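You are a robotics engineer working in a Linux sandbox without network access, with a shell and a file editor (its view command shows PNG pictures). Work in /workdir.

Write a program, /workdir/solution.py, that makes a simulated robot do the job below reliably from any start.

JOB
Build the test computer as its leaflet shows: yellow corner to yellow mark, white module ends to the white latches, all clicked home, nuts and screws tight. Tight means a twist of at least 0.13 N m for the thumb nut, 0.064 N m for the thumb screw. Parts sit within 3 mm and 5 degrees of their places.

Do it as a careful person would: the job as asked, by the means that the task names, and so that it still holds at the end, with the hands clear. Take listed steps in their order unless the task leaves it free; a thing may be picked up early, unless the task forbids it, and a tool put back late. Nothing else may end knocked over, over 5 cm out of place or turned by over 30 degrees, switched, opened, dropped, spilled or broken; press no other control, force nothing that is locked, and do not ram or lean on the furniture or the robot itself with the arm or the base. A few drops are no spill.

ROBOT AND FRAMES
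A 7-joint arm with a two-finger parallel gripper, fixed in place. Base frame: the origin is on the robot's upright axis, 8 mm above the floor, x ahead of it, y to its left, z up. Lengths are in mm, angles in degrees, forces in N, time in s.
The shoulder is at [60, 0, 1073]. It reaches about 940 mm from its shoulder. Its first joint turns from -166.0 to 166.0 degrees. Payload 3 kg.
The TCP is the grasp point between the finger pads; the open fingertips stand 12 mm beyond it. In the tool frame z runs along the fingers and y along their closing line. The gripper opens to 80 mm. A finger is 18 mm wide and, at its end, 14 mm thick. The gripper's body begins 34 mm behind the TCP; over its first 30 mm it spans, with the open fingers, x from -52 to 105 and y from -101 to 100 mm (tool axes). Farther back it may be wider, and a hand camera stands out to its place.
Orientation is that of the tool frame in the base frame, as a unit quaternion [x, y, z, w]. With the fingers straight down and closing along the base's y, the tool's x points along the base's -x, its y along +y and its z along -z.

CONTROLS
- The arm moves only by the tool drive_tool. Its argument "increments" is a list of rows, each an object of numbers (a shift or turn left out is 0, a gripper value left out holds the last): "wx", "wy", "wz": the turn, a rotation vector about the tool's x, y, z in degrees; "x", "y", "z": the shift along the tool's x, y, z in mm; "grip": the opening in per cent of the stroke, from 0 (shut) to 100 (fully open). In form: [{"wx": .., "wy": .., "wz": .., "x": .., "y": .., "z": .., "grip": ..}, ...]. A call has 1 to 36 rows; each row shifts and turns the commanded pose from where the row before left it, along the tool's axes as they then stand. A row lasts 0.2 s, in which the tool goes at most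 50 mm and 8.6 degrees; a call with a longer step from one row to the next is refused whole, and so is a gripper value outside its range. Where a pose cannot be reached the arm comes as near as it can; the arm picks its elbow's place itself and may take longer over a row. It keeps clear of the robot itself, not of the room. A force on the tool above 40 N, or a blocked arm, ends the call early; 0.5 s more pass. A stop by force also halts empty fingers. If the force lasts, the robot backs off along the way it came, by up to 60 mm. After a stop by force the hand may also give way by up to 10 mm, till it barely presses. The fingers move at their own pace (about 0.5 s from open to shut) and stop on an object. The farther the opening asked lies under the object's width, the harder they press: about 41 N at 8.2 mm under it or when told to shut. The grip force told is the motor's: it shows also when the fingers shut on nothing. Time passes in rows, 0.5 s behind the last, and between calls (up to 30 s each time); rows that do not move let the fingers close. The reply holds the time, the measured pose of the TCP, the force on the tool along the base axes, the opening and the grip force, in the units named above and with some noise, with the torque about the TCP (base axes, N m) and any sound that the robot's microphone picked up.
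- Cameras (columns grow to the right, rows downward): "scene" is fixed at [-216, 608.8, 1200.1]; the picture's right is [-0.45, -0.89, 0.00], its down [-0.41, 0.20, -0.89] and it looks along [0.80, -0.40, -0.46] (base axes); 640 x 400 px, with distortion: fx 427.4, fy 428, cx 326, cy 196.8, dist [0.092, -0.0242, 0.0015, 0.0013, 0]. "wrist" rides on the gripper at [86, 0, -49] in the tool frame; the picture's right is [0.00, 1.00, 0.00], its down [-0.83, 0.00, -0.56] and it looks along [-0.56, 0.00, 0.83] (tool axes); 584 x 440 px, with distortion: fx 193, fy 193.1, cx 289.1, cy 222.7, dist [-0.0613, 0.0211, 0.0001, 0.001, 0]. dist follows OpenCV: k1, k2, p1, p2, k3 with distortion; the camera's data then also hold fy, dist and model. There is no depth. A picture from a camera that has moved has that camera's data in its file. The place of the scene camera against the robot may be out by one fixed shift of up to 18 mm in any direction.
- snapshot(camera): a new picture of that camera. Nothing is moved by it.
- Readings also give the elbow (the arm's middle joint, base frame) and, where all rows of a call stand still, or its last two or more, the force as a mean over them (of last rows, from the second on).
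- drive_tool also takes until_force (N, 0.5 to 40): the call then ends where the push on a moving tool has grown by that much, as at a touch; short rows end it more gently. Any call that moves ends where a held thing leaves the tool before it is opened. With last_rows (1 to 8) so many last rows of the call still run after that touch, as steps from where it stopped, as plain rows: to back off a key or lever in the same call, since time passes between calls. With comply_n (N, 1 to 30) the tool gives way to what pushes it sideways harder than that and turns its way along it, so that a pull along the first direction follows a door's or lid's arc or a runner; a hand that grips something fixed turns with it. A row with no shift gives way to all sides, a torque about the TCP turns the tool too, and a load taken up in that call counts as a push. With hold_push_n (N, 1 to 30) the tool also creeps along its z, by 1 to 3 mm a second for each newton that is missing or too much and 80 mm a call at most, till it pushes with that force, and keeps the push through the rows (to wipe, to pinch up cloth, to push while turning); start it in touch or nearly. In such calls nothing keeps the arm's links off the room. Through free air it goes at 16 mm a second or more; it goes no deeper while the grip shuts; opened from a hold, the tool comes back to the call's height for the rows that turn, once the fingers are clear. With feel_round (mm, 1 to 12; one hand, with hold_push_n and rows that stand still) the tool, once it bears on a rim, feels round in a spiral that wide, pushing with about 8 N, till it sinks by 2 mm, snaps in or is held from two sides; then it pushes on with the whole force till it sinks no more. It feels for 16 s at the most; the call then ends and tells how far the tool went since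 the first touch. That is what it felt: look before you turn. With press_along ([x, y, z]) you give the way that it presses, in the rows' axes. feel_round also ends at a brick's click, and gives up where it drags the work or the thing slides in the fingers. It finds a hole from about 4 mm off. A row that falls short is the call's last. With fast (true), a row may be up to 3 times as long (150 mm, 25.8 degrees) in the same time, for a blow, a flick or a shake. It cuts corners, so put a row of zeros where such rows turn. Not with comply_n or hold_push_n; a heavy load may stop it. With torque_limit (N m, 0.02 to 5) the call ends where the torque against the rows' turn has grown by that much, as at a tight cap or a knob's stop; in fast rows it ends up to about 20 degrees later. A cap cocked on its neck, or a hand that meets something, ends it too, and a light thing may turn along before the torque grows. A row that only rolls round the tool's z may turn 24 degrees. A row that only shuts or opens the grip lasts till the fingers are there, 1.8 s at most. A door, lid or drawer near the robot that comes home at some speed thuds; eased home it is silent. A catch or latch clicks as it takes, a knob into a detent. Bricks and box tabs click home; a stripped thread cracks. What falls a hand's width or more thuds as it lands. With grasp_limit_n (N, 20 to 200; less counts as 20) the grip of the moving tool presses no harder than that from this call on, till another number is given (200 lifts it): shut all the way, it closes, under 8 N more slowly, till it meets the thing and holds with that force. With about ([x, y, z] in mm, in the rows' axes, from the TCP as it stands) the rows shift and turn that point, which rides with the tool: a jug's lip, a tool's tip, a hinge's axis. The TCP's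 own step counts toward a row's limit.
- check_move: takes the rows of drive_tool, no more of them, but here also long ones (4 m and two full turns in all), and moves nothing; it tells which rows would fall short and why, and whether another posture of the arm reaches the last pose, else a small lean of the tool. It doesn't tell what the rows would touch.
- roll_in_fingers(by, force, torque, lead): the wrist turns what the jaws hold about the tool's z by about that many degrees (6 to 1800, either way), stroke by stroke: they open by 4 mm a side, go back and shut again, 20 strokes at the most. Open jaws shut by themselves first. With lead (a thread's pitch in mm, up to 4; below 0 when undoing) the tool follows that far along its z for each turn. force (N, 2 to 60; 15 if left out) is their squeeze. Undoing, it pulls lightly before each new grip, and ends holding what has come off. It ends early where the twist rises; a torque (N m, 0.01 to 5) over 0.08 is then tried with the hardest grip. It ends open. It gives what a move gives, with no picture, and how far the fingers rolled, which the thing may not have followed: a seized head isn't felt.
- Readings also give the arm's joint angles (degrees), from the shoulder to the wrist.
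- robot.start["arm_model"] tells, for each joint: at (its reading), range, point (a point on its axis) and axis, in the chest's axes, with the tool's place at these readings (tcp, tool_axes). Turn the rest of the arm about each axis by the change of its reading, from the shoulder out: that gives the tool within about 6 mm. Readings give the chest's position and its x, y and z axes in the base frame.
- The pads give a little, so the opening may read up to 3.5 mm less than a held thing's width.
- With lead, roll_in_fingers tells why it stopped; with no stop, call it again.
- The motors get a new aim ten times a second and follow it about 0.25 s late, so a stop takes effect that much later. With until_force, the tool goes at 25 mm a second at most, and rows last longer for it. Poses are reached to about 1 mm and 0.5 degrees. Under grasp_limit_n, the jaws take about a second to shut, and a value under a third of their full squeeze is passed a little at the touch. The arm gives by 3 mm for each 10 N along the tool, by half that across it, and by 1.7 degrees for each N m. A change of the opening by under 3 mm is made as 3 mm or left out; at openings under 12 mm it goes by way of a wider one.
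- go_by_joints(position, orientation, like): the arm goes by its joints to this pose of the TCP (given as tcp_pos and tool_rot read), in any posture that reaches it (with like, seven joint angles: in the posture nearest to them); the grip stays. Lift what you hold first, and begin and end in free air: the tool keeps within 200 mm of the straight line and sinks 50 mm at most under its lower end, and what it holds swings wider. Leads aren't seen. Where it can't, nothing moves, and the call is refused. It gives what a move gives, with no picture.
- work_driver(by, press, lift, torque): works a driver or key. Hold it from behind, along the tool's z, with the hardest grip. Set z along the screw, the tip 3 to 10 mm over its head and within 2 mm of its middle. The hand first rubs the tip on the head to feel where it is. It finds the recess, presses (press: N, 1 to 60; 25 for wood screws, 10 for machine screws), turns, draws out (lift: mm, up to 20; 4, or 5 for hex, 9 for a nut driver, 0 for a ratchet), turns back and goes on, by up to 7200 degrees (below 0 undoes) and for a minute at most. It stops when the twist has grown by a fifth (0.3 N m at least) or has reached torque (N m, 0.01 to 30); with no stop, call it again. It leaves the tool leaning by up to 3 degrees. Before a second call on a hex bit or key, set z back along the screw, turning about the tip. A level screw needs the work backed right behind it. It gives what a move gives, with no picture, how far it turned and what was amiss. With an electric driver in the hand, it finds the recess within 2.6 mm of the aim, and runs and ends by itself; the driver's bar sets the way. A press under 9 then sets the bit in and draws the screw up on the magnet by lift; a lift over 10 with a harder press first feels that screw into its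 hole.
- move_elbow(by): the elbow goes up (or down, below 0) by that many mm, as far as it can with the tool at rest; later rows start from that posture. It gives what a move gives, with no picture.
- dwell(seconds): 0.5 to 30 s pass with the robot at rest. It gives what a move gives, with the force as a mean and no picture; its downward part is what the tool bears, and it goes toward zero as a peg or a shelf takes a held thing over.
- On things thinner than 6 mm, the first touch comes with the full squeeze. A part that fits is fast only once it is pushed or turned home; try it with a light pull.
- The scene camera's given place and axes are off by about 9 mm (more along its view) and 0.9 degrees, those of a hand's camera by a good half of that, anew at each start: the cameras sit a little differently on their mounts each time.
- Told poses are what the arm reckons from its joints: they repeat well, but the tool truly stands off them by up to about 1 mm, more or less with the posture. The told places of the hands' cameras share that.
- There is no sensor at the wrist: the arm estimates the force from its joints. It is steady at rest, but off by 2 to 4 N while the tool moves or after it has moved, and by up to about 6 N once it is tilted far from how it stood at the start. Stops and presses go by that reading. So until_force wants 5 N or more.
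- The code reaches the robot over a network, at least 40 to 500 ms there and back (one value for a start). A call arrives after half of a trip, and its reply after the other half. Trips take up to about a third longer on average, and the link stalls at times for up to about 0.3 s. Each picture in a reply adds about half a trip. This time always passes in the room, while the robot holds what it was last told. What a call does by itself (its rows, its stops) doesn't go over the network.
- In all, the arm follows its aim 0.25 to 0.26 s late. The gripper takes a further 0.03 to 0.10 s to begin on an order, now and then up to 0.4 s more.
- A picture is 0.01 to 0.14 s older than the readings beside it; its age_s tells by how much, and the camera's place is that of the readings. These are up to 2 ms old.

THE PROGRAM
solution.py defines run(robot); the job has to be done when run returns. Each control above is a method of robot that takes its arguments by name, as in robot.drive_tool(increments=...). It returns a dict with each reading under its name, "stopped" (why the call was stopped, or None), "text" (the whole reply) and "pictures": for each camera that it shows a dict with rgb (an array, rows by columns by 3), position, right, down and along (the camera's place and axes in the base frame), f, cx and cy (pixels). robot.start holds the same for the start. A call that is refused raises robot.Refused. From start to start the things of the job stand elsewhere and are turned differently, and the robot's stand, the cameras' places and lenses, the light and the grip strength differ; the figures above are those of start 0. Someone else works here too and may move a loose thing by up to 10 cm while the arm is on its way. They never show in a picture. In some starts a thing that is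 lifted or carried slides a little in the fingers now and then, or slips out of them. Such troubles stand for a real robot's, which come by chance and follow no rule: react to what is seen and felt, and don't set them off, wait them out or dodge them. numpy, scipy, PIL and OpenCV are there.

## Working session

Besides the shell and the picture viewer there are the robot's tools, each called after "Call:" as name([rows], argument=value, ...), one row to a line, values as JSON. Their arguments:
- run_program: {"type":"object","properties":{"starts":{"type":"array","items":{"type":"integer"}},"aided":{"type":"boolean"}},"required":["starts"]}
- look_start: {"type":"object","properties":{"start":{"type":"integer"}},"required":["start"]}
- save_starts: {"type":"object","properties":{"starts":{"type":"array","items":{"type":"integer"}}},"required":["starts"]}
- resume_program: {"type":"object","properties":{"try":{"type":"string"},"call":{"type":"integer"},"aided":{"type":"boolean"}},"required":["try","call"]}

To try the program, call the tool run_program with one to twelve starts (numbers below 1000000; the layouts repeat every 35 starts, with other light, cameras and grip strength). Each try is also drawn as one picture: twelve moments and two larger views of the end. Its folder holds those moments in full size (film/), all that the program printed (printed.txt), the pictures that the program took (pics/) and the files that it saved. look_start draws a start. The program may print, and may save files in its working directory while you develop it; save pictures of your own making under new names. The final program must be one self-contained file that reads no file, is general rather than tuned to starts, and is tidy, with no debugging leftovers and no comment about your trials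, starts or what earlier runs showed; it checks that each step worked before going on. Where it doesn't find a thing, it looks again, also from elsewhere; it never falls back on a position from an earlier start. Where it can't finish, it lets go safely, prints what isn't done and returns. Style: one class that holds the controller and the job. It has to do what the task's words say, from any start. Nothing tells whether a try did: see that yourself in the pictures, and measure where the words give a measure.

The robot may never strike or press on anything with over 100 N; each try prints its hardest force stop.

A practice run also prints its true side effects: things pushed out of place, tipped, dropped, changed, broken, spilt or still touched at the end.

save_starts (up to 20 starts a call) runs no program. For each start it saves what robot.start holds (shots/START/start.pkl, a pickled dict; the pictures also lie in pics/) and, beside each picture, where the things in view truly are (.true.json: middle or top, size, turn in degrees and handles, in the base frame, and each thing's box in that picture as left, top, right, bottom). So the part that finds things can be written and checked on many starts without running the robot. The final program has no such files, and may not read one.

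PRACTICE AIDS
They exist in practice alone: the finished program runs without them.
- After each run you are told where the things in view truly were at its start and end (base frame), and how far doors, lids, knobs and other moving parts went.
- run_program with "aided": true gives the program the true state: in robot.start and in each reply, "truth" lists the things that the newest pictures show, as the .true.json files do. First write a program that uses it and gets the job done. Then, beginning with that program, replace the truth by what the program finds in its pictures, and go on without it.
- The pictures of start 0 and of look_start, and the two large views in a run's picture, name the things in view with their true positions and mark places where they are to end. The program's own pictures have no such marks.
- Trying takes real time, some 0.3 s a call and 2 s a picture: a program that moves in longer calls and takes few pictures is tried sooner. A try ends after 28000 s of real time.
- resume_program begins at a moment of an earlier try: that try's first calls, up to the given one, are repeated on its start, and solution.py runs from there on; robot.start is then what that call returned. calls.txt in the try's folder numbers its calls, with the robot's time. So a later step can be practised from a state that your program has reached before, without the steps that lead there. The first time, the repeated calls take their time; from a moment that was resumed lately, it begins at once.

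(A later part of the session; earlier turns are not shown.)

```bash
cd /workdir; cat src/e_arm.py; cat dev/h_base.py dev/h_full.py
```

```text
class Builder:
    """The controller of the arm and its camera, and the job that they do."""

    def __init__(self, robot):
        self.robot = robot
        model = robot.start["arm_model"]
        self.shoulder = np.add(robot.start["chest position"], model["point"][0])
        self.limits = np.array(model["range"])
        self.clicked = False
        self.note(robot.start)
        self.lose_aim()
        self.mount = inverse(self.tool) @ make_view(robot.start["pictures"]["wrist"]).told
        self.mount_error = np.eye(4)
        self.gains = None
        self.covers = {}
        self.scene = None
        self.views = []
        self.board = None
        self.bench = self.tool[2, 3] - 300
        self.edge = None
        self.things = []
        self.held = None
        self.unloaded = np.zeros(3)
        self.setbacks = []
        self.misses = []
        self.todo = [list(step) for step in STEPS]

    # ------------------------------------------------------------ moving

    def note(self, reply):
        self.reading = reply
        self.tool = pose(Rotation.from_quat(reply["tool_rot"]).as_matrix(), reply["tcp_pos"])
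        self.opening = reply["opening"]
        self.clicked |= any(sound in str(reply.get("heard")) for sound in ("snap", "click"))
        return reply

    def lose_aim(self):
        self.aim, self.aim_doubt = self.tool, np.diag(spread(1.0, 0.5) ** 2)

    def rows_for(self, poses, opening=None):
        """The rows that lead through the poses, and the commanded pose at their end; the jaws open late."""
        aim, rows = self.aim, []
        for goal in poses:
            step = step_of(inverse(aim) @ goal)
            step = np.round(np.r_[step[:3], np.degrees(step[3:])], 1)
            aim = aim @ nudge(np.r_[step[:3], np.radians(step[3:])])
            rows.append(dict(zip(("x", "y", "z", "wx", "wy", "wz"), step.tolist())))
            if opening is not None and (opening < self.opening or len(rows) >= len(poses) // 2):
                rows[-1]["grip"] = float(np.clip(opening / 0.8, 0, 100))
        return rows, aim

    def drive(self, poses, opening=None, **options):
        """Sends one row for each pose and keeps track of the commanded pose."""
        for first in range(0, len(poses), 36):
            rows, aim = self.rows_for(poses[first:first + 36], opening)
            carried = adjoint(inverse(aim) @ self.aim)
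            self.note(self.robot.drive_tool(increments=rows, **options))
            self.aim, self.aim_doubt = aim, carried @ self.aim_doubt @ carried.T
            if self.reading["stopped"]:
                self.lose_aim()
                raise RuntimeError(self.reading["stopped"])
            if self.held and self.opening < 0.4 * self.held.width:
                raise RuntimeError(f"the {self.held.kind} slipped")

    def glide(self, *goals, stride=45, opening=None, rest=1, **options):
        """Moves in straight lines through free air; the pose reached tells more about the commanded one."""
        self.drive(subdivide([self.aim, *goals], stride) + [goals[-1]] * rest, opening, **options)
        distance, angle = apart(self.aim, self.tool)
        if distance > 12 or angle > 3:
            self.lose_aim()
            raise RuntimeError("the arm fell short")
        doubt = self.aim_doubt + np.diag(spread(0.05, 0.01) ** 2)
        gain = doubt @ np.linalg.inv(doubt + np.diag(spread(0.32, 0.2) ** 2))
        self.aim = self.aim @ nudge(gain @ step_of(inverse(self.aim) @ self.tool))
        self.aim_doubt = doubt - gain @ doubt
        if apart(self.aim, self.tool)[0] > 1.2:
            self.lose_aim()

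    def settle(self, goal, **options):
        """Moves to a pose nearby, as exactly as the arm can."""
        for _ in range(3):
            self.glide(goal, **options)
            distance, angle = apart(goal, self.tool)
            if distance < 0.8 and angle < 0.5:
                return

    def approach(self, goal):
        """Goes the last stretch to a pose among things, ever more slowly, and stops at a touch."""
        distance = apart(self.aim, goal)[0]
        near = between(goal, self.aim, min(1.0, 9 / max(distance, 1.0)))
        self.glide(near, *subdivide([near, goal], 2), stride=6, until_force=10)
        if apart(goal, self.tool)[0] > 0.8:
            self.settle(goal, until_force=10)

    def posture(self, tool, bearable=60):
        """A comfortable posture for a tool pose, or None."""
        found = postures(tool, self.shoulder, self.limits)
        strain = (np.abs(found.swivel) + 6 * np.maximum(12 - found.slack, 0)
                  + np.maximum(np.abs(found.joints[:, 3:5]) - (155, 75), 0) @ (6, 1.5))
        if len(strain) == 0 or strain.min() > bearable:
            return None
        best = np.argmin(strain)
        upright = turn(unit(found.wrist[best] - self.shoulder), -np.clip(found.swivel[best], -15, 15))
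        return Record(joints=found.joints[best], wrist=found.wrist[best], strain=strain[best],
                      elbow=self.shoulder + carry(upright, found.elbow[best] - self.shoulder))

    def room(self, shape, frame, limit, ignore=()):
        """How far a shape is from the things on the bench, up to a limit."""
        for thing in self.things:
            if thing.frame is not None and thing is not self.held and not any(thing is each for each in ignore):
                limit = gap(shape, frame, thing.shape, thing.frame, limit)
        return limit

    def lowest(self, tool, opening):
        return carry(tool, outline(hand_shape(opening)))[:, 2].min()

    def off_bench(self, points):
        """How far the nearest of some points is from the bench, above it or in front of its edge."""
        distances = points[:, 2] - self.bench
        if self.edge is not None:
            distances = np.maximum(distances, (self.edge[:3, 3] - points) @ self.edge[:3, 1])
        return distances.min()

    def clearance(self, tool, opening, limit=20.0, ignore=()):
        """How far the hand is from the bench and what is on it, up to a limit."""
        hand = hand_shape(opening)
        return self.room(hand, tool, min(limit, self.off_bench(carry(tool, outline(hand)))), ignore)

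    def reachable(self, tool, daring=0.0):
        """Whether the arm can take a tool pose with its wrist and elbow clear of the room."""
        found = self.posture(tool, 60 + 2 * daring)
        if found is None:
            return False
        joints = np.array([found.wrist, found.elbow, (found.wrist + found.elbow) / 2])
        return self.off_bench(joints) > 90 - daring and all(
            self.room(SHAPES["joint"], shift(*joint), 1.0) > -daring for joint in joints)

    def cruising(self, tool, lift=0.0):
        """A pose, raised till the hand and what it holds are above all that stands on the bench."""
        low = self.lowest(tool, self.opening)
        if self.held:
            low = min(low, carry(tool @ self.held.grip, outline(self.held.shape))[:, 2].min())
        return shift(z=max(0, self.bench + CRUISE + lift - low)) @ tool

    def route(self, goal, backs, lift, bulge):
        """A way to a pose that leads back along the tool, up, round the shoulder with a bulge, down and in."""
        start, end = self.aim @ shift(z=-backs[0]), goal @ shift(z=-backs[1])
        first = to_polar(self.shoulder, start, self.reading["joint angles"])
        last = to_polar(self.shoulder, end, self.posture(goal).joints)
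        shares = np.linspace(0, 1, 41)[:, None]
        values = first + shares * (last - first) + np.minimum(1, 3 * np.sin(np.pi * shares)) * bulge
        cruise = [self.cruising(from_polar(self.shoulder, each), lift) for each in values]
        path, kept = subdivide([self.aim, start, *cruise, end, goal], 7, 1.3), [self.aim]
        for tool, following in zip(path, path[1:]):
            if max(np.divide(apart(kept[-1], following), (44, 7.7))) > 1:
                kept.append(tool)
        return kept[1:] + [goal]

    def ways(self, goal):
        """Ways to a pose, ever more roundabout."""
        distance, angle = apart(self.aim, goal)
        if distance < 110 and angle < 40:
            yield subdivide([self.aim, goal], 25)
        chance = np.random.default_rng(len(self.setbacks))
        for scale in np.minimum(1, np.sqrt(np.arange(90) / 20)):
            yield self.route(goal, np.maximum(chance.uniform(-60, 120, 2), 0) * scale, chance.uniform(0, 100) * scale,
                             chance.normal(size=6) * (10, 70, 0, 18, 18, 20) * scale)

    def free(self, tool, opening, limit=18.0):
        room = self.clearance(tool, opening, limit)
        return self.room(self.held.shape, tool @ self.held.grip, room) if self.held else room

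    def raise_elbow(self):
        """Turning the tool lets the elbow sag; this puts it back up."""
        found = self.posture(self.aim)
        if found is None or found.elbow[2] - self.reading["elbow"][2] > 15:
            with contextlib.suppress(self.robot.Refused):
                self.note(self.robot.move_elbow(by=300))

    def follow(self, path, opening):
        """Follows a path as far as the arm can, leg by leg; tells whether it got to the end."""
        while path:
            short = self.robot.check_move(increments=self.rows_for(path[:34])[0]).get("would fall short")
            count = int(re.search(r"\d+", short).group()) - 3 if short else 34
            if short: say("SHORT", len(path), short[:150])  # DEVX
            if count < 3:
                return False
            leg, path = path[:count], path[count:]
            self.glide(*leg, opening=None if path and (opening or 0) > self.opening else opening, rest=2)
            self.raise_elbow()
        return True

    def find_way(self, goal, opening):
        """Tries one free way to a pose after another, with less and less room to spare."""
        for count, path in enumerate(self.ways(goal)):
            narrow = self.opening if opening is None else min(opening, self.opening)
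            ends = min(self.free(self.aim, narrow), self.free(goal, narrow))
            needed = min(ends - 0.3, ends * (0.6 - count / 200))
            if (all(self.reachable(tool, 8 + count / 6) for tool in path[:-1])
                    and all(self.free(tool, narrow) > needed for tool in subdivide([self.aim, *path], 23))):
                if count > 3: say("WAY", count)  # DEVX
                if self.follow(path, opening):
                    return True
        return False

    def travel(self, goal, opening=None):
        """Goes to a pose anywhere over the bench, if need be by way of a fresh posture."""
        if self.posture(goal) is None or not (
                self.find_way(goal, opening) or (self.go_home() and self.find_way(goal, opening))):
            raise RuntimeError("a pose is out of reach")
        if apart(goal, self.tool)[0] > 1.5:
            self.glide(goal)

    def home(self):
        """A pose high over the bench."""
        bearing = np.clip(heading(self.aim[:3, 3] - self.shoulder), -20, 70)
        return from_polar(self.shoulder, (bearing, 480, self.shoulder[2], 0, 0, -45))

    def go_home(self):
        """Goes home, and there into a comfortable posture."""
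        say("GO HOME")  # DEVX
        home = self.home()
        if not self.find_way(home, None):
            return False
        with contextlib.suppress(self.robot.Refused):
            self.note(self.robot.go_by_joints(position=home[:3, 3].tolist(), like=self.posture(home).joints.tolist(),
                                              orientation=Rotation.from_matrix(home[:3, :3]).as_quat().tolist()))
            self.lose_aim()
        return True
import pickle, time, traceback, os, warnings
warnings.simplefilter('ignore', UserWarning)
np.set_printoptions(suppress=True, precision=2, linewidth=200)
def fmt(F):
    return '%s ypr %s' % (np.round(F[:3, 3], 1), np.round(Rotation.from_matrix(F[:3, :3]).as_euler('ZYX', degrees=True), 1))
class Spy:
    """wraps the robot: counts calls, logs them, stores pictures"""
    def __init__(s, robot, n0=0):
        s._r = robot; s.start = robot.start; s.Refused = robot.Refused; s.n = n0; s.log = open('log.txt', 'w'); s.owner = None; s.t0 = time.time(); s.t = 0
        s.truth = robot.start.get('truth')
    def __getattr__(s, name):
        f = getattr(s._r, name)
        def call(**kw):
            s.n += 1
            try: r = f(**kw)
            except s.Refused as e:
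                s.log.write('%d %s REFUSED %s\n' % (s.n, name, e)); s.log.flush(); raise
            s.t = r.get('t', s.t)
            k = {a: (b if a != 'increments' else '%d rows grip %s' % (len(b), b[-1].get('grip'))) for a, b in kw.items()}
            skip = ('text', 'pictures', 'truth', 'elbow', 'chest position', 'chest axes', 'tool_rot', 'taken', "joints allow a turn about the tool's z of")
            s.log.write('%d [%.0f] %s %s -> %s\n' % (s.n, time.time() - s.t0, name, k, {a: b for a, b in r.items() if a not in skip and b is not None})); s.log.flush()
            if name == 'snapshot':
                s.truth = r.get('truth'); o = s.owner
                pic = dict(r['pictures'][kw['camera']]); pic['rgb'] = cv2.imencode('.png', pic['rgb'])[1]
                pickle.dump(dict(n=s.n, cam=kw['camera'], pic=pic, truth=s.truth, opening=o.opening, held=o.held and (o.held.kind, o.held.grip)), open('shots.pkl', 'ab'))
            return r
        return call
def say(*a):
    SPY.log.write('# %d t=%.0f ' % (SPY.n, SPY.t) + ' '.join(str(x) for x in a) + '\n'); SPY.log.flush()
def state(b):
    d = {k: v for k, v in vars(b).items() if k not in ('robot', 'overview', 'covers', 'reading', 'views') and not callable(v)}
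    d['things'] = [Record(**{**vars(t), 'shape': None}) for t in b.things]; d['held'] = next((c for c, t in zip(d['things'], b.things) if t is b.held), None)
    d['scene'] = b.scene and Record(eye=b.scene.eye, gains=b.scene.gains)
    d['reading'] = {k: v for k, v in b.reading.items() if k != 'pictures'}
    return d
def checkpoint(b, tag):
    say('CHECKPOINT', tag); pickle.dump(state(b), open('cp_%d.pkl' % SPY.n, 'wb'))
def begin(robot, cp=None):
    global SPY
    SPY = Spy(robot, int(cp.split('_')[-1]) if cp else 0)
    if cp:
        b = Builder.__new__(Builder); vars(b).update(pickle.load(open('/workdir/runs/%s.pkl' % cp, 'rb'))); b.robot = SPY; b.overview = []; b.covers = {}; b.views = []; b.setbacks = getattr(b, 'setbacks', [])
        for t in b.things: t.shape = SHAPES[t.kind]; t.doubted = False; t.mishaps = getattr(t, 'mishaps', 0)
        if 'tcp_pos' in robot.start: b.note(robot.start)
    else:
        b = Builder(SPY)
    SPY.owner = b
    return b
TN = {'stick in its stand': 'boot stick', 'processor on its stand': 'processor', 'memory module': 'long memory module'}
def err(t, frame=None):
    c = carry(t.frame if frame is None else frame, t.shape.middle)
    T = [x for x in SPY.truth or [] if x['name'] == TN.get(t.kind, t.kind)]
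    if not T: return ''
    x = min(T, key=lambda x: norm(c - x['centre']))
    return 'ERR %s yaw %s tilt %s z %s' % (np.round(c - x['centre'], 1), x['yaw'], x['tilt'], x['foot_top_z'])
def get(b, kind, k=0): return [t for t in b.things if t.kind == kind][k]
def rep(b, tag, goal=None):
    r = b.reading; F = b.tool @ b.held.grip if b.held else b.tool
    say(tag, fmt(inverse(b.board if goal is None else goal) @ F), 'F', r.get('mean force', r['force']), 'T', r['ft_torque'], 'op', r['opening'], {k: v for k, v in r.items() if k not in ('t', 'tcp_pos', 'tool_rot', 'force', 'mean force', 'ft_torque', 'opening', 'grip_force', 'joint angles', 'elbow', 'chest position', 'chest axes', 'text', 'pictures', 'truth', 'stops so far', "joints allow a turn about the tool's z of") and v is not None and not k.startswith('stopped ')})
def slid(tool, f, t):
    s = step_of(inverse(tool) @ f @ inverse(t.grip)); return '%.1f %.1f %.1fd' % (s[0], s[2], np.degrees(s[4]))
def run(robot):
    b = begin(robot); b.build(); say('END', b.todo)
```

```bash
cd /workdir; cat src/f_sight.py
```

```text
    # ------------------------------------------------------------ seeing

    def prepare(self, picture, on_hand=True):
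        """A picture as a view, with the camera's true place and the parts that the hand hides."""
        view = make_view(picture)
        if on_hand:
            view.eye, view.tool = view.told @ self.mount_error, view.told @ inverse(self.mount)
            view.gains = view.gains if self.gains is None else self.gains
            key = round(self.opening), *np.round(self.mount_error[:3, 3], 1)
            if key not in self.covers:
                ahead = [solid for solid in hand_shape(self.opening).solids if solid.high[0] < 60]
                self.covers[key] = cover_of(view, make_shape(ahead), view.tool)
            view.cover = self.covers[key]
        elif self.scene:
            view.eye, view.gains = self.scene.eye, self.scene.gains
            view.cover = cover_of(view, hand_shape(self.opening), self.tool)
        return view

    def snap(self, camera="wrist"):
        return self.prepare(self.robot.snapshot(camera=camera)["pictures"][camera], camera == "wrist")

    def viewpoint(self, target, way, distance, leans=(0, -20, -38, 20), rolls=range(-195, 110, 15), ideal=22):
        """The nearest tool pose whose camera sees the target from the given side, well clear of the fingers."""
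        bearing = heading(target - self.shoulder)
        now = to_polar(self.shoulder, self.aim, self.reading["joint angles"])[5]
        homeward = unit(self.shoulder + 250 * Z - target)
        options = []
        for lean, roll, (share, farther) in itertools.product(
                leans, rolls, ((0, 1), (0, 1.2), (0, 1.45), (0.3, 1.2), (0.5, 1.6), (0.7, 2.2))):
            toward = unit((1 - share) * unit(np.asarray(way, float)) + share * homeward)
            tool = from_polar(self.shoulder, (bearing, 0, 0, 0, lean, roll))
            tool[:3, 3] = target + toward * distance * farther - tool[:3, :3] @ self.mount[:3, 3]
            right, down, along = -toward @ (tool @ self.mount)[:3, :3]
            above, aside = np.degrees(np.arctan2([-down, abs(right)], along))
            if -12 < above < 37 and aside < 35 and self.lowest(tool, 80) > self.bench + 85:
                cost = abs(roll - now) + 2 * abs(above - ideal) + 1.5 * aside + 500 * share + 300 * farther
                options.append((cost, len(options), tool))
        least, best = np.inf, None
        for cost, _, tool in sorted(options):
            found = cost < least and self.posture(tool)
            cost += 5 * max(found.strain - 15, 0) if found else np.inf
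            if cost < least and all(map(self.reachable, (tool, shift(*-12 * homeward) @ tool))) and self.free(tool, 80) > 15:
                least, best = cost, tool
        return best

    def look(self, target, way=Z, distance=150.0, **wishes):
        tool = self.viewpoint(np.asarray(target, float), way, distance, **wishes)
        if tool is None:
            return []
        self.travel(tool, None if self.held else 80)
        return [self.snap()]

    def spot_board(self, views):
        """The likeliest pose of the board, which faces the robot, in these views."""
        guesses = []
        for view in views:
            for pixel in blobs(cv2.blur(likeness(colours(view, all_pixels(view, 1)), "teal"), (13, 13)) > 0.2, 300)[:3]:
                for drop in range(190, 440, 25):
                    place = on_level(view, pixel, self.shoulder[2] - drop)
                    if norm(place[:2] - self.shoulder[:2]) < 800:
                        guesses += [shift(*place) @ turn(Z, heading(place) - yaw) for yaw in range(15, 166, 10)]
        found = search_shape(views, SHAPES["board"], guesses, spread(15, (0, 0, 6)), rounds=14) if guesses else []
        return found[0] if found and found[0].share > 0.1 else None

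    def set_board(self, frame):
        """Takes a pose for the board, and for what is known to stand round it."""
        self.board, self.bench, self.things = frame, frame[2, 3] + BENCH, []
        self.add("board", frame).fitted = True
        self.add("backdrop", frame @ BACKDROP)

    def white_balance(self, views):
        """Takes the bench round the board for grey."""
        ring = [(x, y, BENCH) for x in range(-200, 201, 10) for y in range(-200, 220, 10) if y < -145 or y > 190]
        greys = []
        for view in views:
            points = carry(self.board, ring)
            points = points[in_sight(view, points, [screen(SHAPES["board"], self.board)], 3.0)]
            greys.append(sample(view.image, project(view, points))[:, :3])
        for view in views:
            view.gains = np.float32(0.55 / np.median(np.vstack(greys), axis=0))
        return views[0].gains

    def find_board(self):
        """Finds the board, and on it the true place of the hand's camera."""
        height = self.tool[2, 3]
        views = [self.prepare(self.robot.start["pictures"][name], name == "wrist") for name in ("scene", "wrist")]
        for bearing in (None, 30, -20, 75, -65):
            if bearing is not None:
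                self.travel(from_polar(self.shoulder, (bearing, 430, height, 0, 0, 0)))
                views = [self.snap()]
            found = self.spot_board(views)
            self.bench, self.things = height - 300, []
            if found is None:
                continue
            place = found.frame[:3, 3] - self.shoulder
            views = views[-1:]
            for inward, roll in ((110, 0), (0, -35)):
                self.travel(from_polar(self.shoulder, (heading(place), norm(place[:2]) - inward,
                                                       min(height, found.frame[2, 3] + 240), 0, 0, roll)))
                views.append(self.snap())
            self.set_board(found.frame)
            self.gains = self.white_balance(views)
            found = self.spot_board(views)
            if found is not None and found.share > 0.35 and self.calibrate(views[1:], found.frame):
                return
        raise RuntimeError("the board was not found")

    def calibrate(self, views, frame):
        """Looks at the board from all round; tells whether the pictures agree."""
        shape = SHAPES["board"]
        self.set_board(fit_shape(views[-1:], shape, frame, spread(20, (0.01, 0.01, 5)), reaches=(10, 7, 5, 3, 2))[0])
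        score = 0.0
        for roll, way in ((-80, (0.1, -0.1, 1)), (-110, (-0.5, -0.3, 1)), (-180, (0, -0.25, 1)), (-170, (0, 0.35, 1)),
                          (0, (0, -0.55, 1)), (10, (0, 0.1, 1)), (85, (0.1, -0.3, 1))):
            views += self.look(self.board[:3, 3], self.board[:3, :3] @ way, 215, rolls=(roll,), ideal=12)
            frame, self.mount_error, score = fit_mount(views, shape, self.board, self.mount_error, (12, 8, 5, 3))
            self.set_board(frame)
        self.gains = self.white_balance(views)
        frame, self.mount_error, score = fit_mount(views, shape, self.board, self.mount_error, (3, 2, 1.5))
        self.set_board(frame)
        self.views = views
        return score > 0.15

    def calibrate_scene(self):
        """Finds the true place of the scene camera from the board in its first picture."""
        view = make_view(self.robot.start["pictures"]["scene"])
        self.white_balance([view])
        frame = search_shape([view], SHAPES["board"], [self.board], spread(12, 0.1), rounds=14)[0].frame
        frame, score = fit_shape([view], SHAPES["board"], frame, spread(10, 0.9), reaches=(6, 4, 3, 2, 1.5))
        view.eye = self.board @ inverse(frame) @ view.eye
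        self.scene = view if score > 0.15 else None
        say("scene", round(score, 2), fmt(inverse(self.board) @ frame))  # DEVX

    def follow_board(self, views):
        """Checks in fresh views that the board is where it was; if not, all that is fitted has gone with it."""
        frame, _ = fit_shape(views, SHAPES["board"], self.board, spread((4, 4, 0.01), (*LEVEL, 1.5)),
                             reaches=(8, 5, 3, 2), screens=self.screens(self.things[0]))
        distance, angle = apart(frame, self.board)
        if distance > 0.8 or angle > 0.3:
            say("BOARD MOVED", fmt(inverse(self.board) @ frame))  # DEVX
            for thing in self.things:
                thing.frame = frame @ inverse(self.board) @ thing.frame if thing.fitted else thing.frame
            self.board = frame

    def survey(self, *more):
        """Pictures of the whole work area round the board, and of more places."""
        views = []
        for x, y in ((-100, -160), (-250, -120), (-400, -110), (-420, 60), (-330, 200), (-205, 60), (-120, 190),
                     (110, 190), (290, 170), (430, 120), (410, -70), (230, -110), *more):
            views += self.look(carry(self.board, (x, y, BENCH)), Z, 230, ideal=5, rolls=range(-30, 31, 15)) or self.look(
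                carry(self.board, (x, y, BENCH)), Z, 230)
        return views

    def add(self, kind, frame=None):
        self.things.append(Record(kind=kind, shape=SHAPES[kind], frame=frame, merit=0.0, fitted=False, askew=False,
                                  doubted=False, tight=False, place=None, mishaps=0, trail=[], push=np.zeros(3)))
        return self.things[-1]

    def screens(self, *but):
        return [screen(thing.shape, thing.frame) for thing in self.things
                if thing.frame is not None and thing.kind not in ("other work", "pedestal")
                and not any(thing is each for each in (self.held, *but))]

    def masked(self, view, thing):
        """A view without the pixels at which other things look like this one."""
        paint, cover = TRAITS[thing.kind].paint, view.cover.copy()
        for other in self.screens(thing):
            solids = [solid for solid in other.shape.solids if PAINTS[solid.paint] in [paint] + LOOKALIKES.get(paint, [])]
            if solids:
                cover[cover_of(view, make_shape(solids, 100), inverse(other.back), 2.0) < 1e5] = 0
        return Record(**{**vars(view), "cover": cover})

    def credit(self, thing, frame, wedged):
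        """How far to trust a pose: the thing needs room there, and must not be just another of its kind."""
        kind, shape, middle = thing.kind, thing.shape, carry(frame, [thing.shape.middle])
        mates = [other for other in self.things if other is thing or {kind, other.kind} in NESTED]
        room = 0.0 if wedged else self.room(shape, frame, 1.0, mates)
        room = min(room, 2 + carry(frame, outline(shape))[:, 2].min() - self.bench + 5 * (kind in CARD_SLOTS))
        if any(distance_to(shape, carry(inverse(other.frame), middle))[0] < 1.5
               for other in self.things if other.kind == kind and other is not thing and other.frame is not None):
            return 0.0
        misses = sum(norm(middle[0] - place) < 15 for place in self.misses)
        return 0.7 ** misses * (ramp(room, -5, 6) if thing.askew else room > -min(3.0, 0.3 * shape.size.min()))

    def sightings(self, thing, views, near=None, within=170):
        """Poses that the views suggest for a thing, anywhere on the bench or near a place; the likeliest first."""
        kind, screens = thing.kind, self.screens(thing)

        def rated(found, askew, wedged=False):
            found.merit *= self.credit(thing, found.frame, wedged) * (0.85 if askew else 1)
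            return found

        for frame in self.hunches(thing):
            if near is not None and norm(carry(frame, thing.shape.middle) - near) > within:
                continue
            guesses = [(each, thing.askew) for each in [frame] + twins(kind, frame, thing.askew)]
            guesses += [(settled(kind, frame, self.bench), False)] if thing.askew else []
            yield max((rated(judge(views, kind, each, leeway(kind, askew) / 2, screens, (8, 5, 3, 2, 1.5)), askew, askew)
                       for each, askew in guesses), key=lambda each: each.merit)
        xs, ys = np.arange(-550, 520, 3.0), np.arange(-205, 320, 3.0)
        if near is not None:
            x, y, _ = np.clip(carry(inverse(self.board), near), (-550, -205, 0), (520, 320, 0))
            xs, ys = xs[np.abs(xs - x) < within], ys[np.abs(ys - y) < within]
        grid = carry(self.board, np.stack(np.meshgrid(xs, ys, BENCH), axis=-1)[:, :, 0])
        height = 1.3 * carry(TRAITS[kind].rests[0], thing.shape.middle)[2]
        searches = [(rated(find_resting(views, kind, place, self.bench, screens), False)
                     for place in spots(views, kind, grid, [height], screens))]
        if thing.askew:
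            masked = [self.masked(view, thing) for view in views]
            searches.append(rated(find_tumbled(views, masked, kind, place, screens), True)
                            for place in spots(masked, kind, grid, (6, 17, 28, 39, 52, 66), screens))
        for each in itertools.zip_longest(*searches):
            yield from filter(None, each)

    def seek(self, thing, views, near=None, tries=4, within=170):
        """The best of the first few sightings; more are weighed for a thing that may have tumbled."""
        best, more = Record(frame=None, merit=0.0), 4 * bool(thing.trail)
        sightings = itertools.islice(self.sightings(thing, views, near, within), tries + more if views else 0)
        for count, found in enumerate(sightings):
            best = max(best, found, key=lambda each: each.merit)
            if count >= more and best.merit > max(1.0 - 0.1 * (count - more), 0.75):
                break
        return best

    def hunches(self, thing):
        """Poses worth a try: where a thing has lately been, and cards and their rack together."""
        frames = [frame for frame in [thing.frame] + thing.trail if frame is not None]
        for other in self.things:
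            if other.frame is not None and other.kind == "card rack" and thing.kind in RACK_SLOTS:
                frames += [other.frame @ turn(Z, yaw) @ shift(*RACK_SLOTS[thing.kind]) for yaw in (0, 180)]
            if other.frame is not None and other.kind in RACK_SLOTS and thing.kind == "card rack" and other.frame[2, 2] > 0.9:
                level = shift(*other.frame[:2, 3], self.bench) @ turn(Z, heading(other.frame[:, 1]) - 90)
                frames.append(level @ shift(x=-RACK_SLOTS[other.kind][0]))
        return frames

    def take_stock(self, views):
        """Finds the parts, and what stands round them; what was found first helps with the rest."""
        shape, doubt = SHAPES["leaflet"], spread((40, 40, 0.5), (*LEVEL, 6))
        nearest = sorted(views, key=lambda view: -sharpness(view, (self.board @ BACKDROP)[:3, 3]))[:5]
        fits = [fit_shape(nearest, shape, self.board @ shift(x, y + 250) @ turn(Z, yaw) @ shift(y=-250) @ BACKDROP, doubt,
                          reaches=(14, 8, 4, 2), screens=self.screens()[:1])
                for x in (-40, 0, 40) for y in (-45, -15, 15) for yaw in (-5, 5)]
        edge = self.board @ FRONT_EDGE
        self.edge = fit_shape([view for view in views if (inverse(edge) @ view.eye)[1, 3] < 155], SHAPES["bench"], edge,
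                              spread((0.01, 20, 0.01), (*LEVEL, 3)), anchor=edge, reaches=(10, 6, 3, 2))[0]
        self.things[1:] = []
        self.add("pedestal", shift(*self.shoulder))
        self.add("flanks", self.board @ BACKDROP)
        self.add("other work", self.board @ shift(z=BENCH))
        self.add("leaflet", max(fits, key=lambda fit: fit[1])[0])
        self.add("label feeder", fit_shape(views, SHAPES["label feeder"], self.board @ FEEDER,
                                           spread((5, 5, 0.1), (*LEVEL, 1)), reaches=(6, 3, 2))[0])
        wanted = [self.add(kind) for kind in STOCK]
        for thing in wanted:
            found = self.seek(thing, views, tries=6)
            if found.merit > 0.4:
                thing.frame, thing.merit = found.frame, found.merit
        for thing in wanted:
            frame = thing.frame
            if thing.merit < (0.8 if thing.kind in GROUPS else 0.5) and thing.kind not in GRIPS and not self.examine(thing):
                if thing.kind in GROUPS:
                    raise LookupError(f"no sight of the {thing.kind}")
                thing.frame = frame
        self.unpack()

    def unpack(self):
        """Tells apart the things that were found together with their stands."""
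        for group in [thing for thing in self.things if thing.kind in GROUPS]:
            self.things = [thing for thing in self.things if thing is not group]
            for kind, offset in GROUPS[group.kind]:
                self.add(kind, None if group.frame is None else group.frame @ shift(*offset))

    def close_views(self, place, size):
        """Pictures of a place from above and from two sides."""
        inward = unit(np.r_[(self.shoulder - place)[:2], 0])
        sideward = np.cross(Z, inward)
        views = []
        for way in (Z + 0.1 * inward, Z + 0.6 * sideward + 0.3 * inward, Z - 0.6 * sideward + 0.3 * inward):
            views += self.look(place, way, 120 + 0.25 * size, ideal=15)
        return views

    def leads(self, thing):
        """Poses at which to look for a thing: where it was, round about there, then all over the bench."""
        last = thing.frame
        if last is not None:
            yield last
            place, thing.askew = carry(last, thing.shape.middle), thing.kind in GRIPS
            found = self.seek(thing, self.close_views(place, 300), place, tries=10)
            if found.merit > 0.3:
                yield found.frame
        for fresh in (False, True) if last is None else (True,):
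            if fresh:
                self.views, thing.askew = self.survey((150, 20), (20, -60), (-100, 20)), thing.kind in GRIPS
            found = sorted(itertools.islice(self.sightings(thing, self.views), 24), key=lambda each: -each.merit)
            yield from (each.frame for each in found[:5] if each.merit > 0.15)

    def likelier(self, thing, found, views):
        """The pose found for a thing, or its resting pose on the bench if that fits about as well."""
        if thing.kind in GRIPS and (thing.askew or thing.kind in CARD_SLOTS):
            level = judge(views, thing.kind, settled(thing.kind, found.frame, self.bench),
                          spread((3, 3, 0.3), (*LEVEL, 6)), self.screens(thing))
            say("level", round(level.merit, 2), np.round(apart(level.frame, found.frame), 1))  # DEVX
            if level.merit > (0.9 if thing.askew else 0.8) * found.merit:
                thing.askew = False
                return level.frame
        return found.frame

    def examine(self, thing):
        """Takes close pictures of a thing and fits its pose; returns the pictures, or none if it is not found."""
        for frame in self.leads(thing):
            for _ in range(3):
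                thing.frame, place = frame, carry(frame, thing.shape.middle)
                views = self.close_views(place, thing.shape.size.max())
                found = self.seek(thing, views, place, within=120)
                say("close", thing.kind, round(found.merit, 2), found.frame is not None and fmt(inverse(self.board) @ found.frame))  # DEVX
                if found.merit < 0.6:
                    break
                frame = found.frame
                if norm(carry(frame, thing.shape.middle) - place) < 25:
                    thing.frame, thing.merit, thing.trail = self.likelier(thing, found, views), found.merit, []
                    return views
            thing.frame = None
        return []
```

```bash
cd /workdir; cat src/d_finding.py; cat dev/ed.py; cat dev/t56.py; cat dev/M.sh
```

```text
# ---------------------------------------------------------------- finding things

def joined(members):
    """One shape from kinds and their offsets."""
    return make_shape([Record(**{**vars(solid), "low": solid.low + offset, "high": solid.high + offset})
                       for kind, offset in members for solid in SHAPES[kind].solids], 3)


GROUPS = {"modules in their tray": [("module tray", (0, 0, 0))] + [("memory module", (x, 0, 6)) for x in (-39, -13, 13, 39)],
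          "processor on its stand": [("processor stand", (0, 0, 0)), ("processor", (0, 0, 13))],
          "stick in its stand": [("stick stand", (0, 0, 0)), ("boot stick", (0, 0, 5))]}
SHAPES.update({name: joined(members) for name, members in GROUPS.items()})


def resting(kind, *tilts):
    """The poses in which a thing with these tilts touches a level at zero, under its middle."""
    frames = [tilt @ shift(*-SHAPES[kind].middle) for tilt in tilts or [np.eye(4)]]
    return [shift(z=-carry(frame, outline(SHAPES[kind]))[:, 2].min()) @ frame for frame in frames]


def traits(kind, paint, radius, usual, *tilts):
    """How a thing is found: as a spot of a paint and radius, in a resting pose, with about the usual merit."""
    return kind, Record(paint=paint, radius=radius, usual=usual, rests=resting(kind, *tilts))


UPRIGHT, ON_HEAD, FLAT = np.eye(4), turn(X, 180), (turn(Y, 90), turn(Y, -90))
CARD_TILTS = (UPRIGHT, *FLAT, turn(Y, 55), turn(Y, -55))
TRAITS = dict([
    traits("modules in their tray", "blue", 35, 0.1),
    traits("stick in its stand", "orange", 6, 0.18), traits("cooler fan", "copper", 14, 0.3),
    traits("screw stand", "pink", 14, 0.45), traits("card rack", "pink", 35, 0.25),
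    traits("graphics card", "red", 20, 0.16, *CARD_TILTS), traits("sound card", "yellow", 20, 0.19, *CARD_TILTS),
    traits("network card", "green", 18, 0.11, *CARD_TILTS), traits("processor on its stand", "any", 16, 0.08),
    traits("heat sink", "fins", 22, 0.13), traits("thumb nut", "yellow", 6, 0.18, FLAT[0], UPRIGHT, ON_HEAD),
    traits("thumb screw", "nickel", 6, 0.17, FLAT[0], ON_HEAD), traits("processor", "any", 16, 0.1),
    traits("memory module", "blue", 16, 0.11, UPRIGHT, *FLAT),
    traits("boot stick", "orange", 7, 0.18, turn(X, 90), turn(Y, 90), ON_HEAD)])
STOCK = ["modules in their tray", "stick in its stand", "cooler fan", "screw stand", "graphics card", "card rack",
         "sound card", "network card", "processor on its stand", "heat sink"] + 2 * ["thumb nut"] + 3 * ["thumb screw"]
NESTED = [{"card rack", kind} for kind in CARD_SLOTS] + [
    {"module tray", "memory module"}, {"stick stand", "boot stick"}, {"screw stand", "thumb screw"}]
GREYS = ["nickel", "white", "metal", "fins", "any"]
LOOKALIKES = {"nickel": GREYS, "fins": GREYS + ["black"], "any": GREYS + list(HUES)[1:], "copper": ["orange"], "orange": ["copper"]}
LEVEL = (1e-3, 1e-3)


def sharpness(view, points):
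    """How well a view shows these places on the bench: best from near and from straight above."""
    toward = view.eye[:3, 3] - points
    return (toward[..., 2] / norm(toward)) ** 3 * (200 / norm(toward)) ** 2


def best_views(views, kind, place, screens):
    count = 5 if kind in CARD_SLOTS else 3
    ring = place + np.array([Z / 2, X, -X, Y, -Y]) * (TRAITS[kind].radius + 6)
    worth = [sharpness(view, place) * np.mean(in_sight(view, ring, screens)) ** 2 for view in views]
    return [views[k] for k in np.argsort(worth)[::-1][:count] if worth[k] > 0.08 * max(worth)]


def votes_for(views, kind, grid, screens):
    """How much the views show a thing's paint, and none of the screens, round the places of a level grid (3 mm wide)."""
    trait, points = TRAITS[kind], grid.reshape(-1, 3)
    weights, values = np.zeros((2, len(views), len(points)), np.float32)
    for view, weight, value in zip(views, weights, values):
        sharp = sharpness(view, points)
        index = np.flatnonzero(sharp > 0.03)
        pixels = project(view, points[index])
        weight[index] = sharp[index] ** (0.3 if kind in CARD_SLOTS else 1) * (free_range(view, pixels) > 500)
        value[index] = showing(colours(view, pixels), trait.paint)
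    hot = np.sum(weights * values, 0) > 0.1 * np.sum(weights, 0)
    for view, weight in zip(views, weights):
        index = np.flatnonzero(hot & (weight > 0))
        weight[index] *= in_sight(view, points[index], screens, 3.0, 0.5)
    votes = (hot * np.sum(weights * values, 0) / (np.sum(weights, 0) + 0.08)).reshape(grid.shape[:2])
    votes, around = (cv2.GaussianBlur(votes, (0, 0), trait.radius / share) for share in (4.5, 1.5))
    return votes - around * (trait.paint in ("nickel", "any"))


def spots(views, kind, grid, heights, screens):
    """Places at these heights over a grid at which a thing seems to be, the likeliest first."""
    levels = np.array([votes_for(views, kind, grid + height * Z, screens) for height in heights])
    votes, points = levels.max(0), grid + np.array(heights)[levels.argmax(0), None] * Z
    peaks = (votes == ndimage.maximum_filter(votes, 2 * (TRAITS[kind].radius // 3) + 5)) & (votes > 0.08)
    return points[peaks][np.argsort(-votes[peaks])]


def surroundings(views, shape, frame, paint, screens):
    """The share of a band round a shape's outline that shows a paint; on other things it counts half."""
    values = []
    for view in views:
        middle = carry(frame, shape.middle)
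        facing = pose(axes_from(middle - view.eye[:3, 3], view.eye[:3, 0]), middle)
        points = carry(frame, outline(shape))
        ways = carry(facing, [(np.cos(angle), np.sin(angle), 0) for angle in np.arange(24) * np.pi / 12]) - middle
        corners = points[np.argmax(points @ ways.T, axis=0)] + 9 * ways
        band = np.vstack([corners + share * (np.roll(corners, 1, axis=0) - corners) for share in (0, 0.25, 0.5, 0.75)])
        band = band[free_range(view, project(view, band)) > 500]
        bare = in_sight(view, band, screens, 3.0, -90.0)
        values.append(showing(colours(view, project(view, band)), paint) * np.where(bare, 1, 0.5))
    return np.sum(np.concatenate(values)) / (sum(map(len, values)) + 10)


def telling_views(views, shape, frame, screens):
    """The views that show most of a shape, the best first."""
    worth = []
    for view in views:
        toward = view.eye[:3, 3] - carry(frame, shape.middle)
        worth.append(exposed(view, shape, frame[None], screens)[1].sum() * toward[2] / norm(toward) ** 3)
    return [views[k] for k in np.argsort(worth)[::-1] if worth[k] > 0.12 * max(max(worth), 1e-9)]


def judge(views, kind, frame, doubt, screens, reaches=(5, 3, 2, 1.5)):
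    """Fits a thing from a guessed pose; a merit of about 1 tells that its edges and paints then agree."""
    shape, trait = SHAPES[kind], TRAITS[kind]
    views = telling_views(views, shape, frame, screens)[:7]
    if not views:
        return Record(frame=frame, merit=0.0)
    frame, score = fit_shape(views[:4], shape, frame, doubt, reaches=reaches, screens=screens)
    share = agreement(views, shape, frame[None], screens)[1][0]
    spill = surroundings(views[:3], shape, frame, trait.paint, screens)
    seen, whole = (sum(exposed(view, shape, frame[None], each)[1].sum() for view in views[:3]) for each in (screens, ()))
    score *= min(1.0, 3 * seen / (whole + 1e-9))
    return Record(frame=frame, merit=score * ((0.5 + share / 2) * (1 - spill)) ** 2 / trait.usual)


def leeway(kind, askew=False):
    """How far a thing may be from a guessed pose, be it askew or at rest on a level."""
    size = SHAPES[kind].size.max()
    if kind in CARD_SLOTS and not askew:
        return spread((8, 8, 3), (6, 6, 8))
    return spread(min(size / 10, 7), 8) if askew else spread((size / 14, size / 14, 0.4), (*LEVEL, 8))


def twins(kind, frame, askew=False):
    """Poses in which a thing looks much the same."""
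    shape, flips = SHAPES[kind], []
    if askew or kind in (*CARD_SLOTS, "memory module", "boot stick"):
        flips += [turn(axis, 180) for axis in (X, Y, Z)]
    if askew and shape.size[1] > 125:
        flips += [shift(y=side) for side in (-24, -12, 12, 24)]
    if "processor" in kind:
        flips += [turn(Z, angle) for angle in (90, 180, 270)]
    elif kind in ("heat sink", "cooler fan"):
        flips += [turn(Z, 90)] + [shift(*5 * way) for way in (X, -X, Y, -Y)]
    elif kind == "modules in their tray":
        flips += [turn(Z, 180)]
    middle = shape.middle if shape.round[0] else (shape.low[0] + shape.high[0]) / 2
    return [frame @ shift(*middle) @ flip @ shift(*-middle) for flip in flips]


def best_fit(views, kind, found, screens, askew):
    """The best pose for a thing, from roughly found ones and the twins of the best of them."""
    doubt = leeway(kind, askew)
    best = max((judge(views, kind, each.frame, doubt, screens) for each in found), key=lambda each: each.merit)
    frames = [best.frame] + twins(kind, best.frame, askew) if best.merit > 0.15 else []
    return max([best] + [judge(views, kind, frame, doubt, screens, (8, 5, 3, 2, 1.5)) for frame in frames],
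               key=lambda each: each.merit)


def find_resting(views, kind, place, level, screens):
    """The best pose for a thing that rests on a level near a place."""
    small, span, doubt = SHAPES[kind].size.max() < 30, TRAITS[kind].radius // 17, leeway(kind)
    offsets = list(itertools.product(np.arange(-span, span + 1) * 21, repeat=2))
    found, chosen = [], best_views(views, kind, place, screens)
    for rest in TRAITS[kind].rests:
        turned = [turn(Z, yaw) @ rest for yaw in range(0, 360, 15)]
        guesses = [shift(place[0] + x, place[1] + y, level + 5 * (doubt[2] > 1)) @ each
                   for each in turned for x, y in offsets]
        found += search_shape(chosen, SHAPES[kind], guesses, doubt, keep=7 if small else 3)
    return best_fit(views, kind, sorted(found, key=lambda each: -each.share)[:7 if small else 5], screens, False)


def find_tumbled(views, masked, kind, place, screens):
    """The best pose for a thing that lies anyhow about a place; the masked views leave out what looks like it."""
    shape, chance, count = SHAPES[kind], np.random.default_rng(0), 8000
    guesses = np.tile(np.eye(4), (count, 1, 1))
    guesses[:, :3, :3] = Rotation.from_quat(chance.normal(size=(count, 4))).as_matrix()
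    within = shape.middle + chance.uniform(-0.3, 0.3, (count, 3)) * shape.size
    guesses[:, :3, 3] = place + chance.normal(size=(count, 3)) * (2, 2, 5) - np.einsum("kij,kj->ki", guesses[:, :3, :3], within)
    found = search_shape(best_views(masked, kind, place, screens), shape, guesses, 1.3 * leeway(kind, True), 12, 14)
    return best_fit(views, kind, found, screens, True)
import re
def sub(f,a,b,n=1):
    p='/workdir/'+(f if '/' in f else 'src/'+f); s=open(p).read()
    assert s.count(a)>=1,(f,a[:60]); assert n==0 or s.count(a)==n,(f,a[:60],s.count(a))
    open(p,'w').write(s.replace(a,b))
def redef(f,name,text):
    """replace a def (module level or method) by text ('' removes it)"""
    p='/workdir/'+(f if '/' in f else 'src/'+f); L=open(p).read().split('\n')
    k=[i for i,l in enumerate(L) if re.match(r'(    )?def %s\('%name,l)]; assert len(k)==1,(f,name,k); i=k[0]
    ind=len(L[i])-len(L[i].lstrip()); j=i+1
    while j<len(L) and (not L[j].strip() or len(L[j])-len(L[j].lstrip())>ind): j+=1
    e=j
    while not L[e-1].strip(): e-=1
    L[i:(e if text else j)]=text.strip('\n').split('\n') if text else []
    open(p,'w').write('\n'.join(L).rstrip('\n')+'\n')
from d import *
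cases=pickle.load(open('drops.pkl','rb')); out={}
for f in sorted(glob.glob('found?.pkl')): out.update(pickle.load(open(f,'rb')))
def load(k):
    c=cases[k]; b=builder(c.run,c.cp); t=b.things[c.index]; t.frame=out[k][0].frame; b.setbacks=[]
    t.place=dict(reversed(sum(b.todo,[])))[t.kind]
    for x in b.things:
        if x.kind=='label feeder': x.frame=b.board@FEEDER
    lv=settled(t.kind,t.frame,b.bench)
    if abs(lv[2,3]-t.frame[2,3])<2 and abs(lv[2,2]-t.frame[2,2])<.1 and (t.kind in THREADS or apart(lv,t.frame)[1]<6): t.frame=lv
    return b,t
if __name__=='__main__':
  for k in map(int,sys.argv[1:]):
    if k not in out or not out[k][2]: continue
    b,t=load(k); t0=time.time(); m=b.plan(t,b.seats(t.kind,t.place)); n=len(b.picks(t,t.frame,30))
    if m: print(k,'%s%.0f'%('F' if m.final else 'M',m.cost),end=' | ',flush=True)
    else:
        m=b.plan_shove(t); print('\n',k,t.kind,'picks',n,'shove',m and (round(m.cost),np.round(m.push@b.board[:3,:2]),getattr(m,'press','')),'%.0fs'%(time.time()-t0),flush=True)
#!/bin/bash
# M.sh RUN [from to]: only lines with trouble, and the one after
python3 /workdir/dev/L.py "$@" | sed -E 's/\[[a-z_, ]*\]//g; s/ cp[0-9]+$//; s/the force on the tool passed its limit at/LIM/; s/\(the readings are from after the stop\)//; s/row [0-9]+: //' | grep -A1 -E '!|FAILED|SHOVE|GIVE' | grep -v '^--' | cut -c1-${W:-300}
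```

```bash
cd /workdir/dev; cat d.py; grep -l take_stock *.py; ls ../runs | tr '\n' ' ' | cut -c1-3000; df -h /workdir | tail -1
```

```text
import sys,glob,time; sys.path[:0]=['/workdir/dev']
from u import sheet,zoom,pickle
from built import *
np.set_printoptions(suppress=True,precision=2,linewidth=190)
def fmt(F):
    return '%s ypr %s'%(np.round(F[:3,3],1),np.round(Rotation.from_matrix(F[:3,:3]).as_euler('ZYX',degrees=True),1))
def shots(run):
    f=open(f'/workdir/runs/{run}/shots.pkl','rb'); out=[]
    try:
        while 1: out.append(pickle.load(f))
    except EOFError: return out
def cps(run): return sorted(int(x.split('_')[-1][:-4]) for x in glob.glob(f'/workdir/runs/{run}/cp_*.pkl'))
def builder(run,n=None):
    b=Builder.__new__(Builder); c=cps(run); n=c[-1] if n is None else max([k for k in c if k<=n] or c[:1])
    vars(b).update(pickle.load(open(f'/workdir/runs/{run}/cp_{n}.pkl','rb')))
    if b.gains.max()>5e-4: b.gains=np.float32(b.gains/200)
    b.covers={}; b.views=[]; b.setbacks=getattr(b,'setbacks',[])
    b.misses=getattr(b,'misses',[])
    for t in b.things: t.trail=getattr(t,'trail',[]); t.push=getattr(t,'push',np.zeros(3)); t.shape=SHAPES.get(t.kind,t.shape); t.fitted=getattr(t,'fitted',t.kind=='board')
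    if np.isscalar(getattr(b,'edge',0)): b.edge=b.board@FRONT_EDGE
    return b
def view(b,s):
    p=dict(s['pic']); p['rgb']=cv2.imdecode(p['rgb'],1); b.opening=s['opening']; h=b.held; b.held=None
    v=b.prepare(p,s['cam']=='wrist'); b.held=h; v.n=s['n']; v.truth=s['truth']; v.held=s['held']; return v
def rgb(v): return np.clip(v.image[...,:3]*v.gains*255,0,255).astype(np.uint8)
def ortho(v,F,xr,yr,res,img=None):
    xs=np.arange(xr[0],xr[1],res); ys=np.arange(yr[1],yr[0],-res)
    P=carry(F,np.stack(list(np.meshgrid(xs,ys))+[np.zeros((len(ys),len(xs)))],-1)); px=project(v,P).astype(np.float32)
    w=cv2.remap(cv2.erode(np.float32(free_range(v,all_pixels(v,1))>500),np.ones((7,7)),borderValue=0),px,None,1)*unit(v.eye[:3,3]-P)[...,2]
    return cv2.remap(rgb(v) if img is None else img,px,None,cv2.INTER_LINEAR),w
def mosaic(vs,F,xr=(-620,700),yr=(-290,400),res=1.5):
    o=[ortho(v,F,xr,yr,res) for v in vs]; k=np.argmax([w for _,w in o],0)
    return np.take_along_axis(np.array([i for i,_ in o]),k[None,...,None],0)[0].copy()
def draw(v,shape,F,size=300,pad=14,screens=(),marks=True):
    px=project(v,carry(F,outline(shape))); lo=np.maximum(px.min(0)-pad,-20); hi=np.minimum(px.max(0)+pad,(604,460))
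    if (hi<=lo).any(): return np.zeros((10,10,3),np.uint8)
    c=(lo+hi)/2; w=max(hi-lo); lo=c-w/2; scale=size/w
    im=zoom(rgb(v),*c,w,w,scale); e=visible_edges(v,shape,F,screens)
    for p,n,cr in zip(e.pixels,e.normal,e.crease):
        q=(p-lo)*scale; t=np.array([n[1],-n[0]])*1.0
        if marks: cv2.line(im,tuple(np.int32((q-t)*16)),tuple(np.int32((q+t)*16)),(0,255,255) if cr else (255,0,255),1,cv2.LINE_AA,4)
    return im
SURVEYS=['010_start0','009_start1','009_start2']+['010_start%d'%k for k in range(3,14)]+['011_start%d'%k for k in (15,22)]+['027_start%d'%k for k in (14,16,17,18,19,20,24,26,27,28,30,32)]
def truths(vs):
    T={}
    for v in vs:
        for t in v.truth or []: T[t['name'],tuple(np.round(np.array(t['centre'])/6))]=t
    out=[]
    for t in T.values():
        if not any(o['name']==t['name'] and norm(np.subtract(o['centre'],t['centre']))<9 for o in out): out.append(t)
    return out
built.py
h_stock.py
h_x7.py
t3.py
t5.py
003_start2 004_start2 005_start2 006_start4 007_start4 008_start4 009_start1 009_start2 010_start0 010_start10 010_start11 010_start12 010_start13 010_start3 010_start4 010_start5 010_start6 010_start7 010_start8 010_start9 011_start11 011_start15 011_start2 011_start22 011_start8 011_start9 012_start0 012_start11 012_start2 012_start22 012_start8 012_start9 013_start22 013_start8 014_start8 015_start22 015_start8 016_start8 017_start8 018_start8 019_start8 020_start8 021_start8 022_start8 023_start8 024_start8 025_start8 026_start8 027_start14 027_start16 027_start17 027_start18 027_start19 027_start20 027_start24 027_start26 027_start27 027_start28 027_start30 027_start32 028_start6 028_start8 029_start8 030_start1 030_start2 030_start21 030_start23 030_start4 030_start6 030_start8 030_start9 031_start6 032_start6 033_start6 034_start36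 034_start37 034_start38 034_start39 034_start40 034_start42 034_start44 034_start56 035_start105 035_start45 035_start49 035_start52 035_start58 035_start60 035_start62 035_start65 035_start74 036_start46 036_start47 036_start48 036_start50 036_start51 036_start53 036_start54 036_start55 036_start57 036_start59 037_start54 038_start54 
/dev/vda        252G   13G   69G  16% /
```

```bash
cd /workdir/dev; cat t5.py; grep -n "STOCK" ../runs/036_start4{6,7,8}/log.txt ../runs/035_start{45,49,52}/log.txt | cut -c1-200; grep -n " scene " ../runs/036_start46/log.txt | head -2 | cut -c1-200
```

```text
from d import *
import resource,cProfile,pstats
r=sys.argv[1]
print('rss0',resource.getrusage(0).ru_maxrss//1024)
b=builder(r,0); vs=[view(b,s) for s in shots(r)[1:21]]
print('rss1',resource.getrusage(0).ru_maxrss//1024)
t0=time.time(); cProfile.run('b.take_stock(vs)','/tmp/p'); print(time.time()-t0,'rss',resource.getrusage(0).ru_maxrss//1024)
print([(t.kind[:9],round(float(t.merit),2)) for t in b.things[3:]])
pstats.Stats('/tmp/p').sort_stats('cumtime').print_stats(26)
../runs/036_start46/log.txt:70:# 67 t=73 STOCK []
../runs/036_start47/log.txt:62:# 60 t=75 STOCK []
../runs/036_start48/log.txt:59:# 57 t=48 STOCK []
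../runs/035_start45/log.txt:59:# 57 t=67 STOCK [('label fee', np.float64(0.9)), ('thumb nut', np.float64(0.4))]
../runs/035_start49/log.txt:59:# 57 t=60 STOCK [('thumb nut', np.float64(0.8))]
../runs/035_start52/log.txt:62:# 60 t=56 STOCK [('graphics ', np.float64(0.9)), ('card rack', np.float64(0.7)), ('heat sink', 0.0)]
23:# 22 t=24 scene 0.55 [-12.2  15.3   7.2] ypr [-0.2  0.3 -0.6]
```

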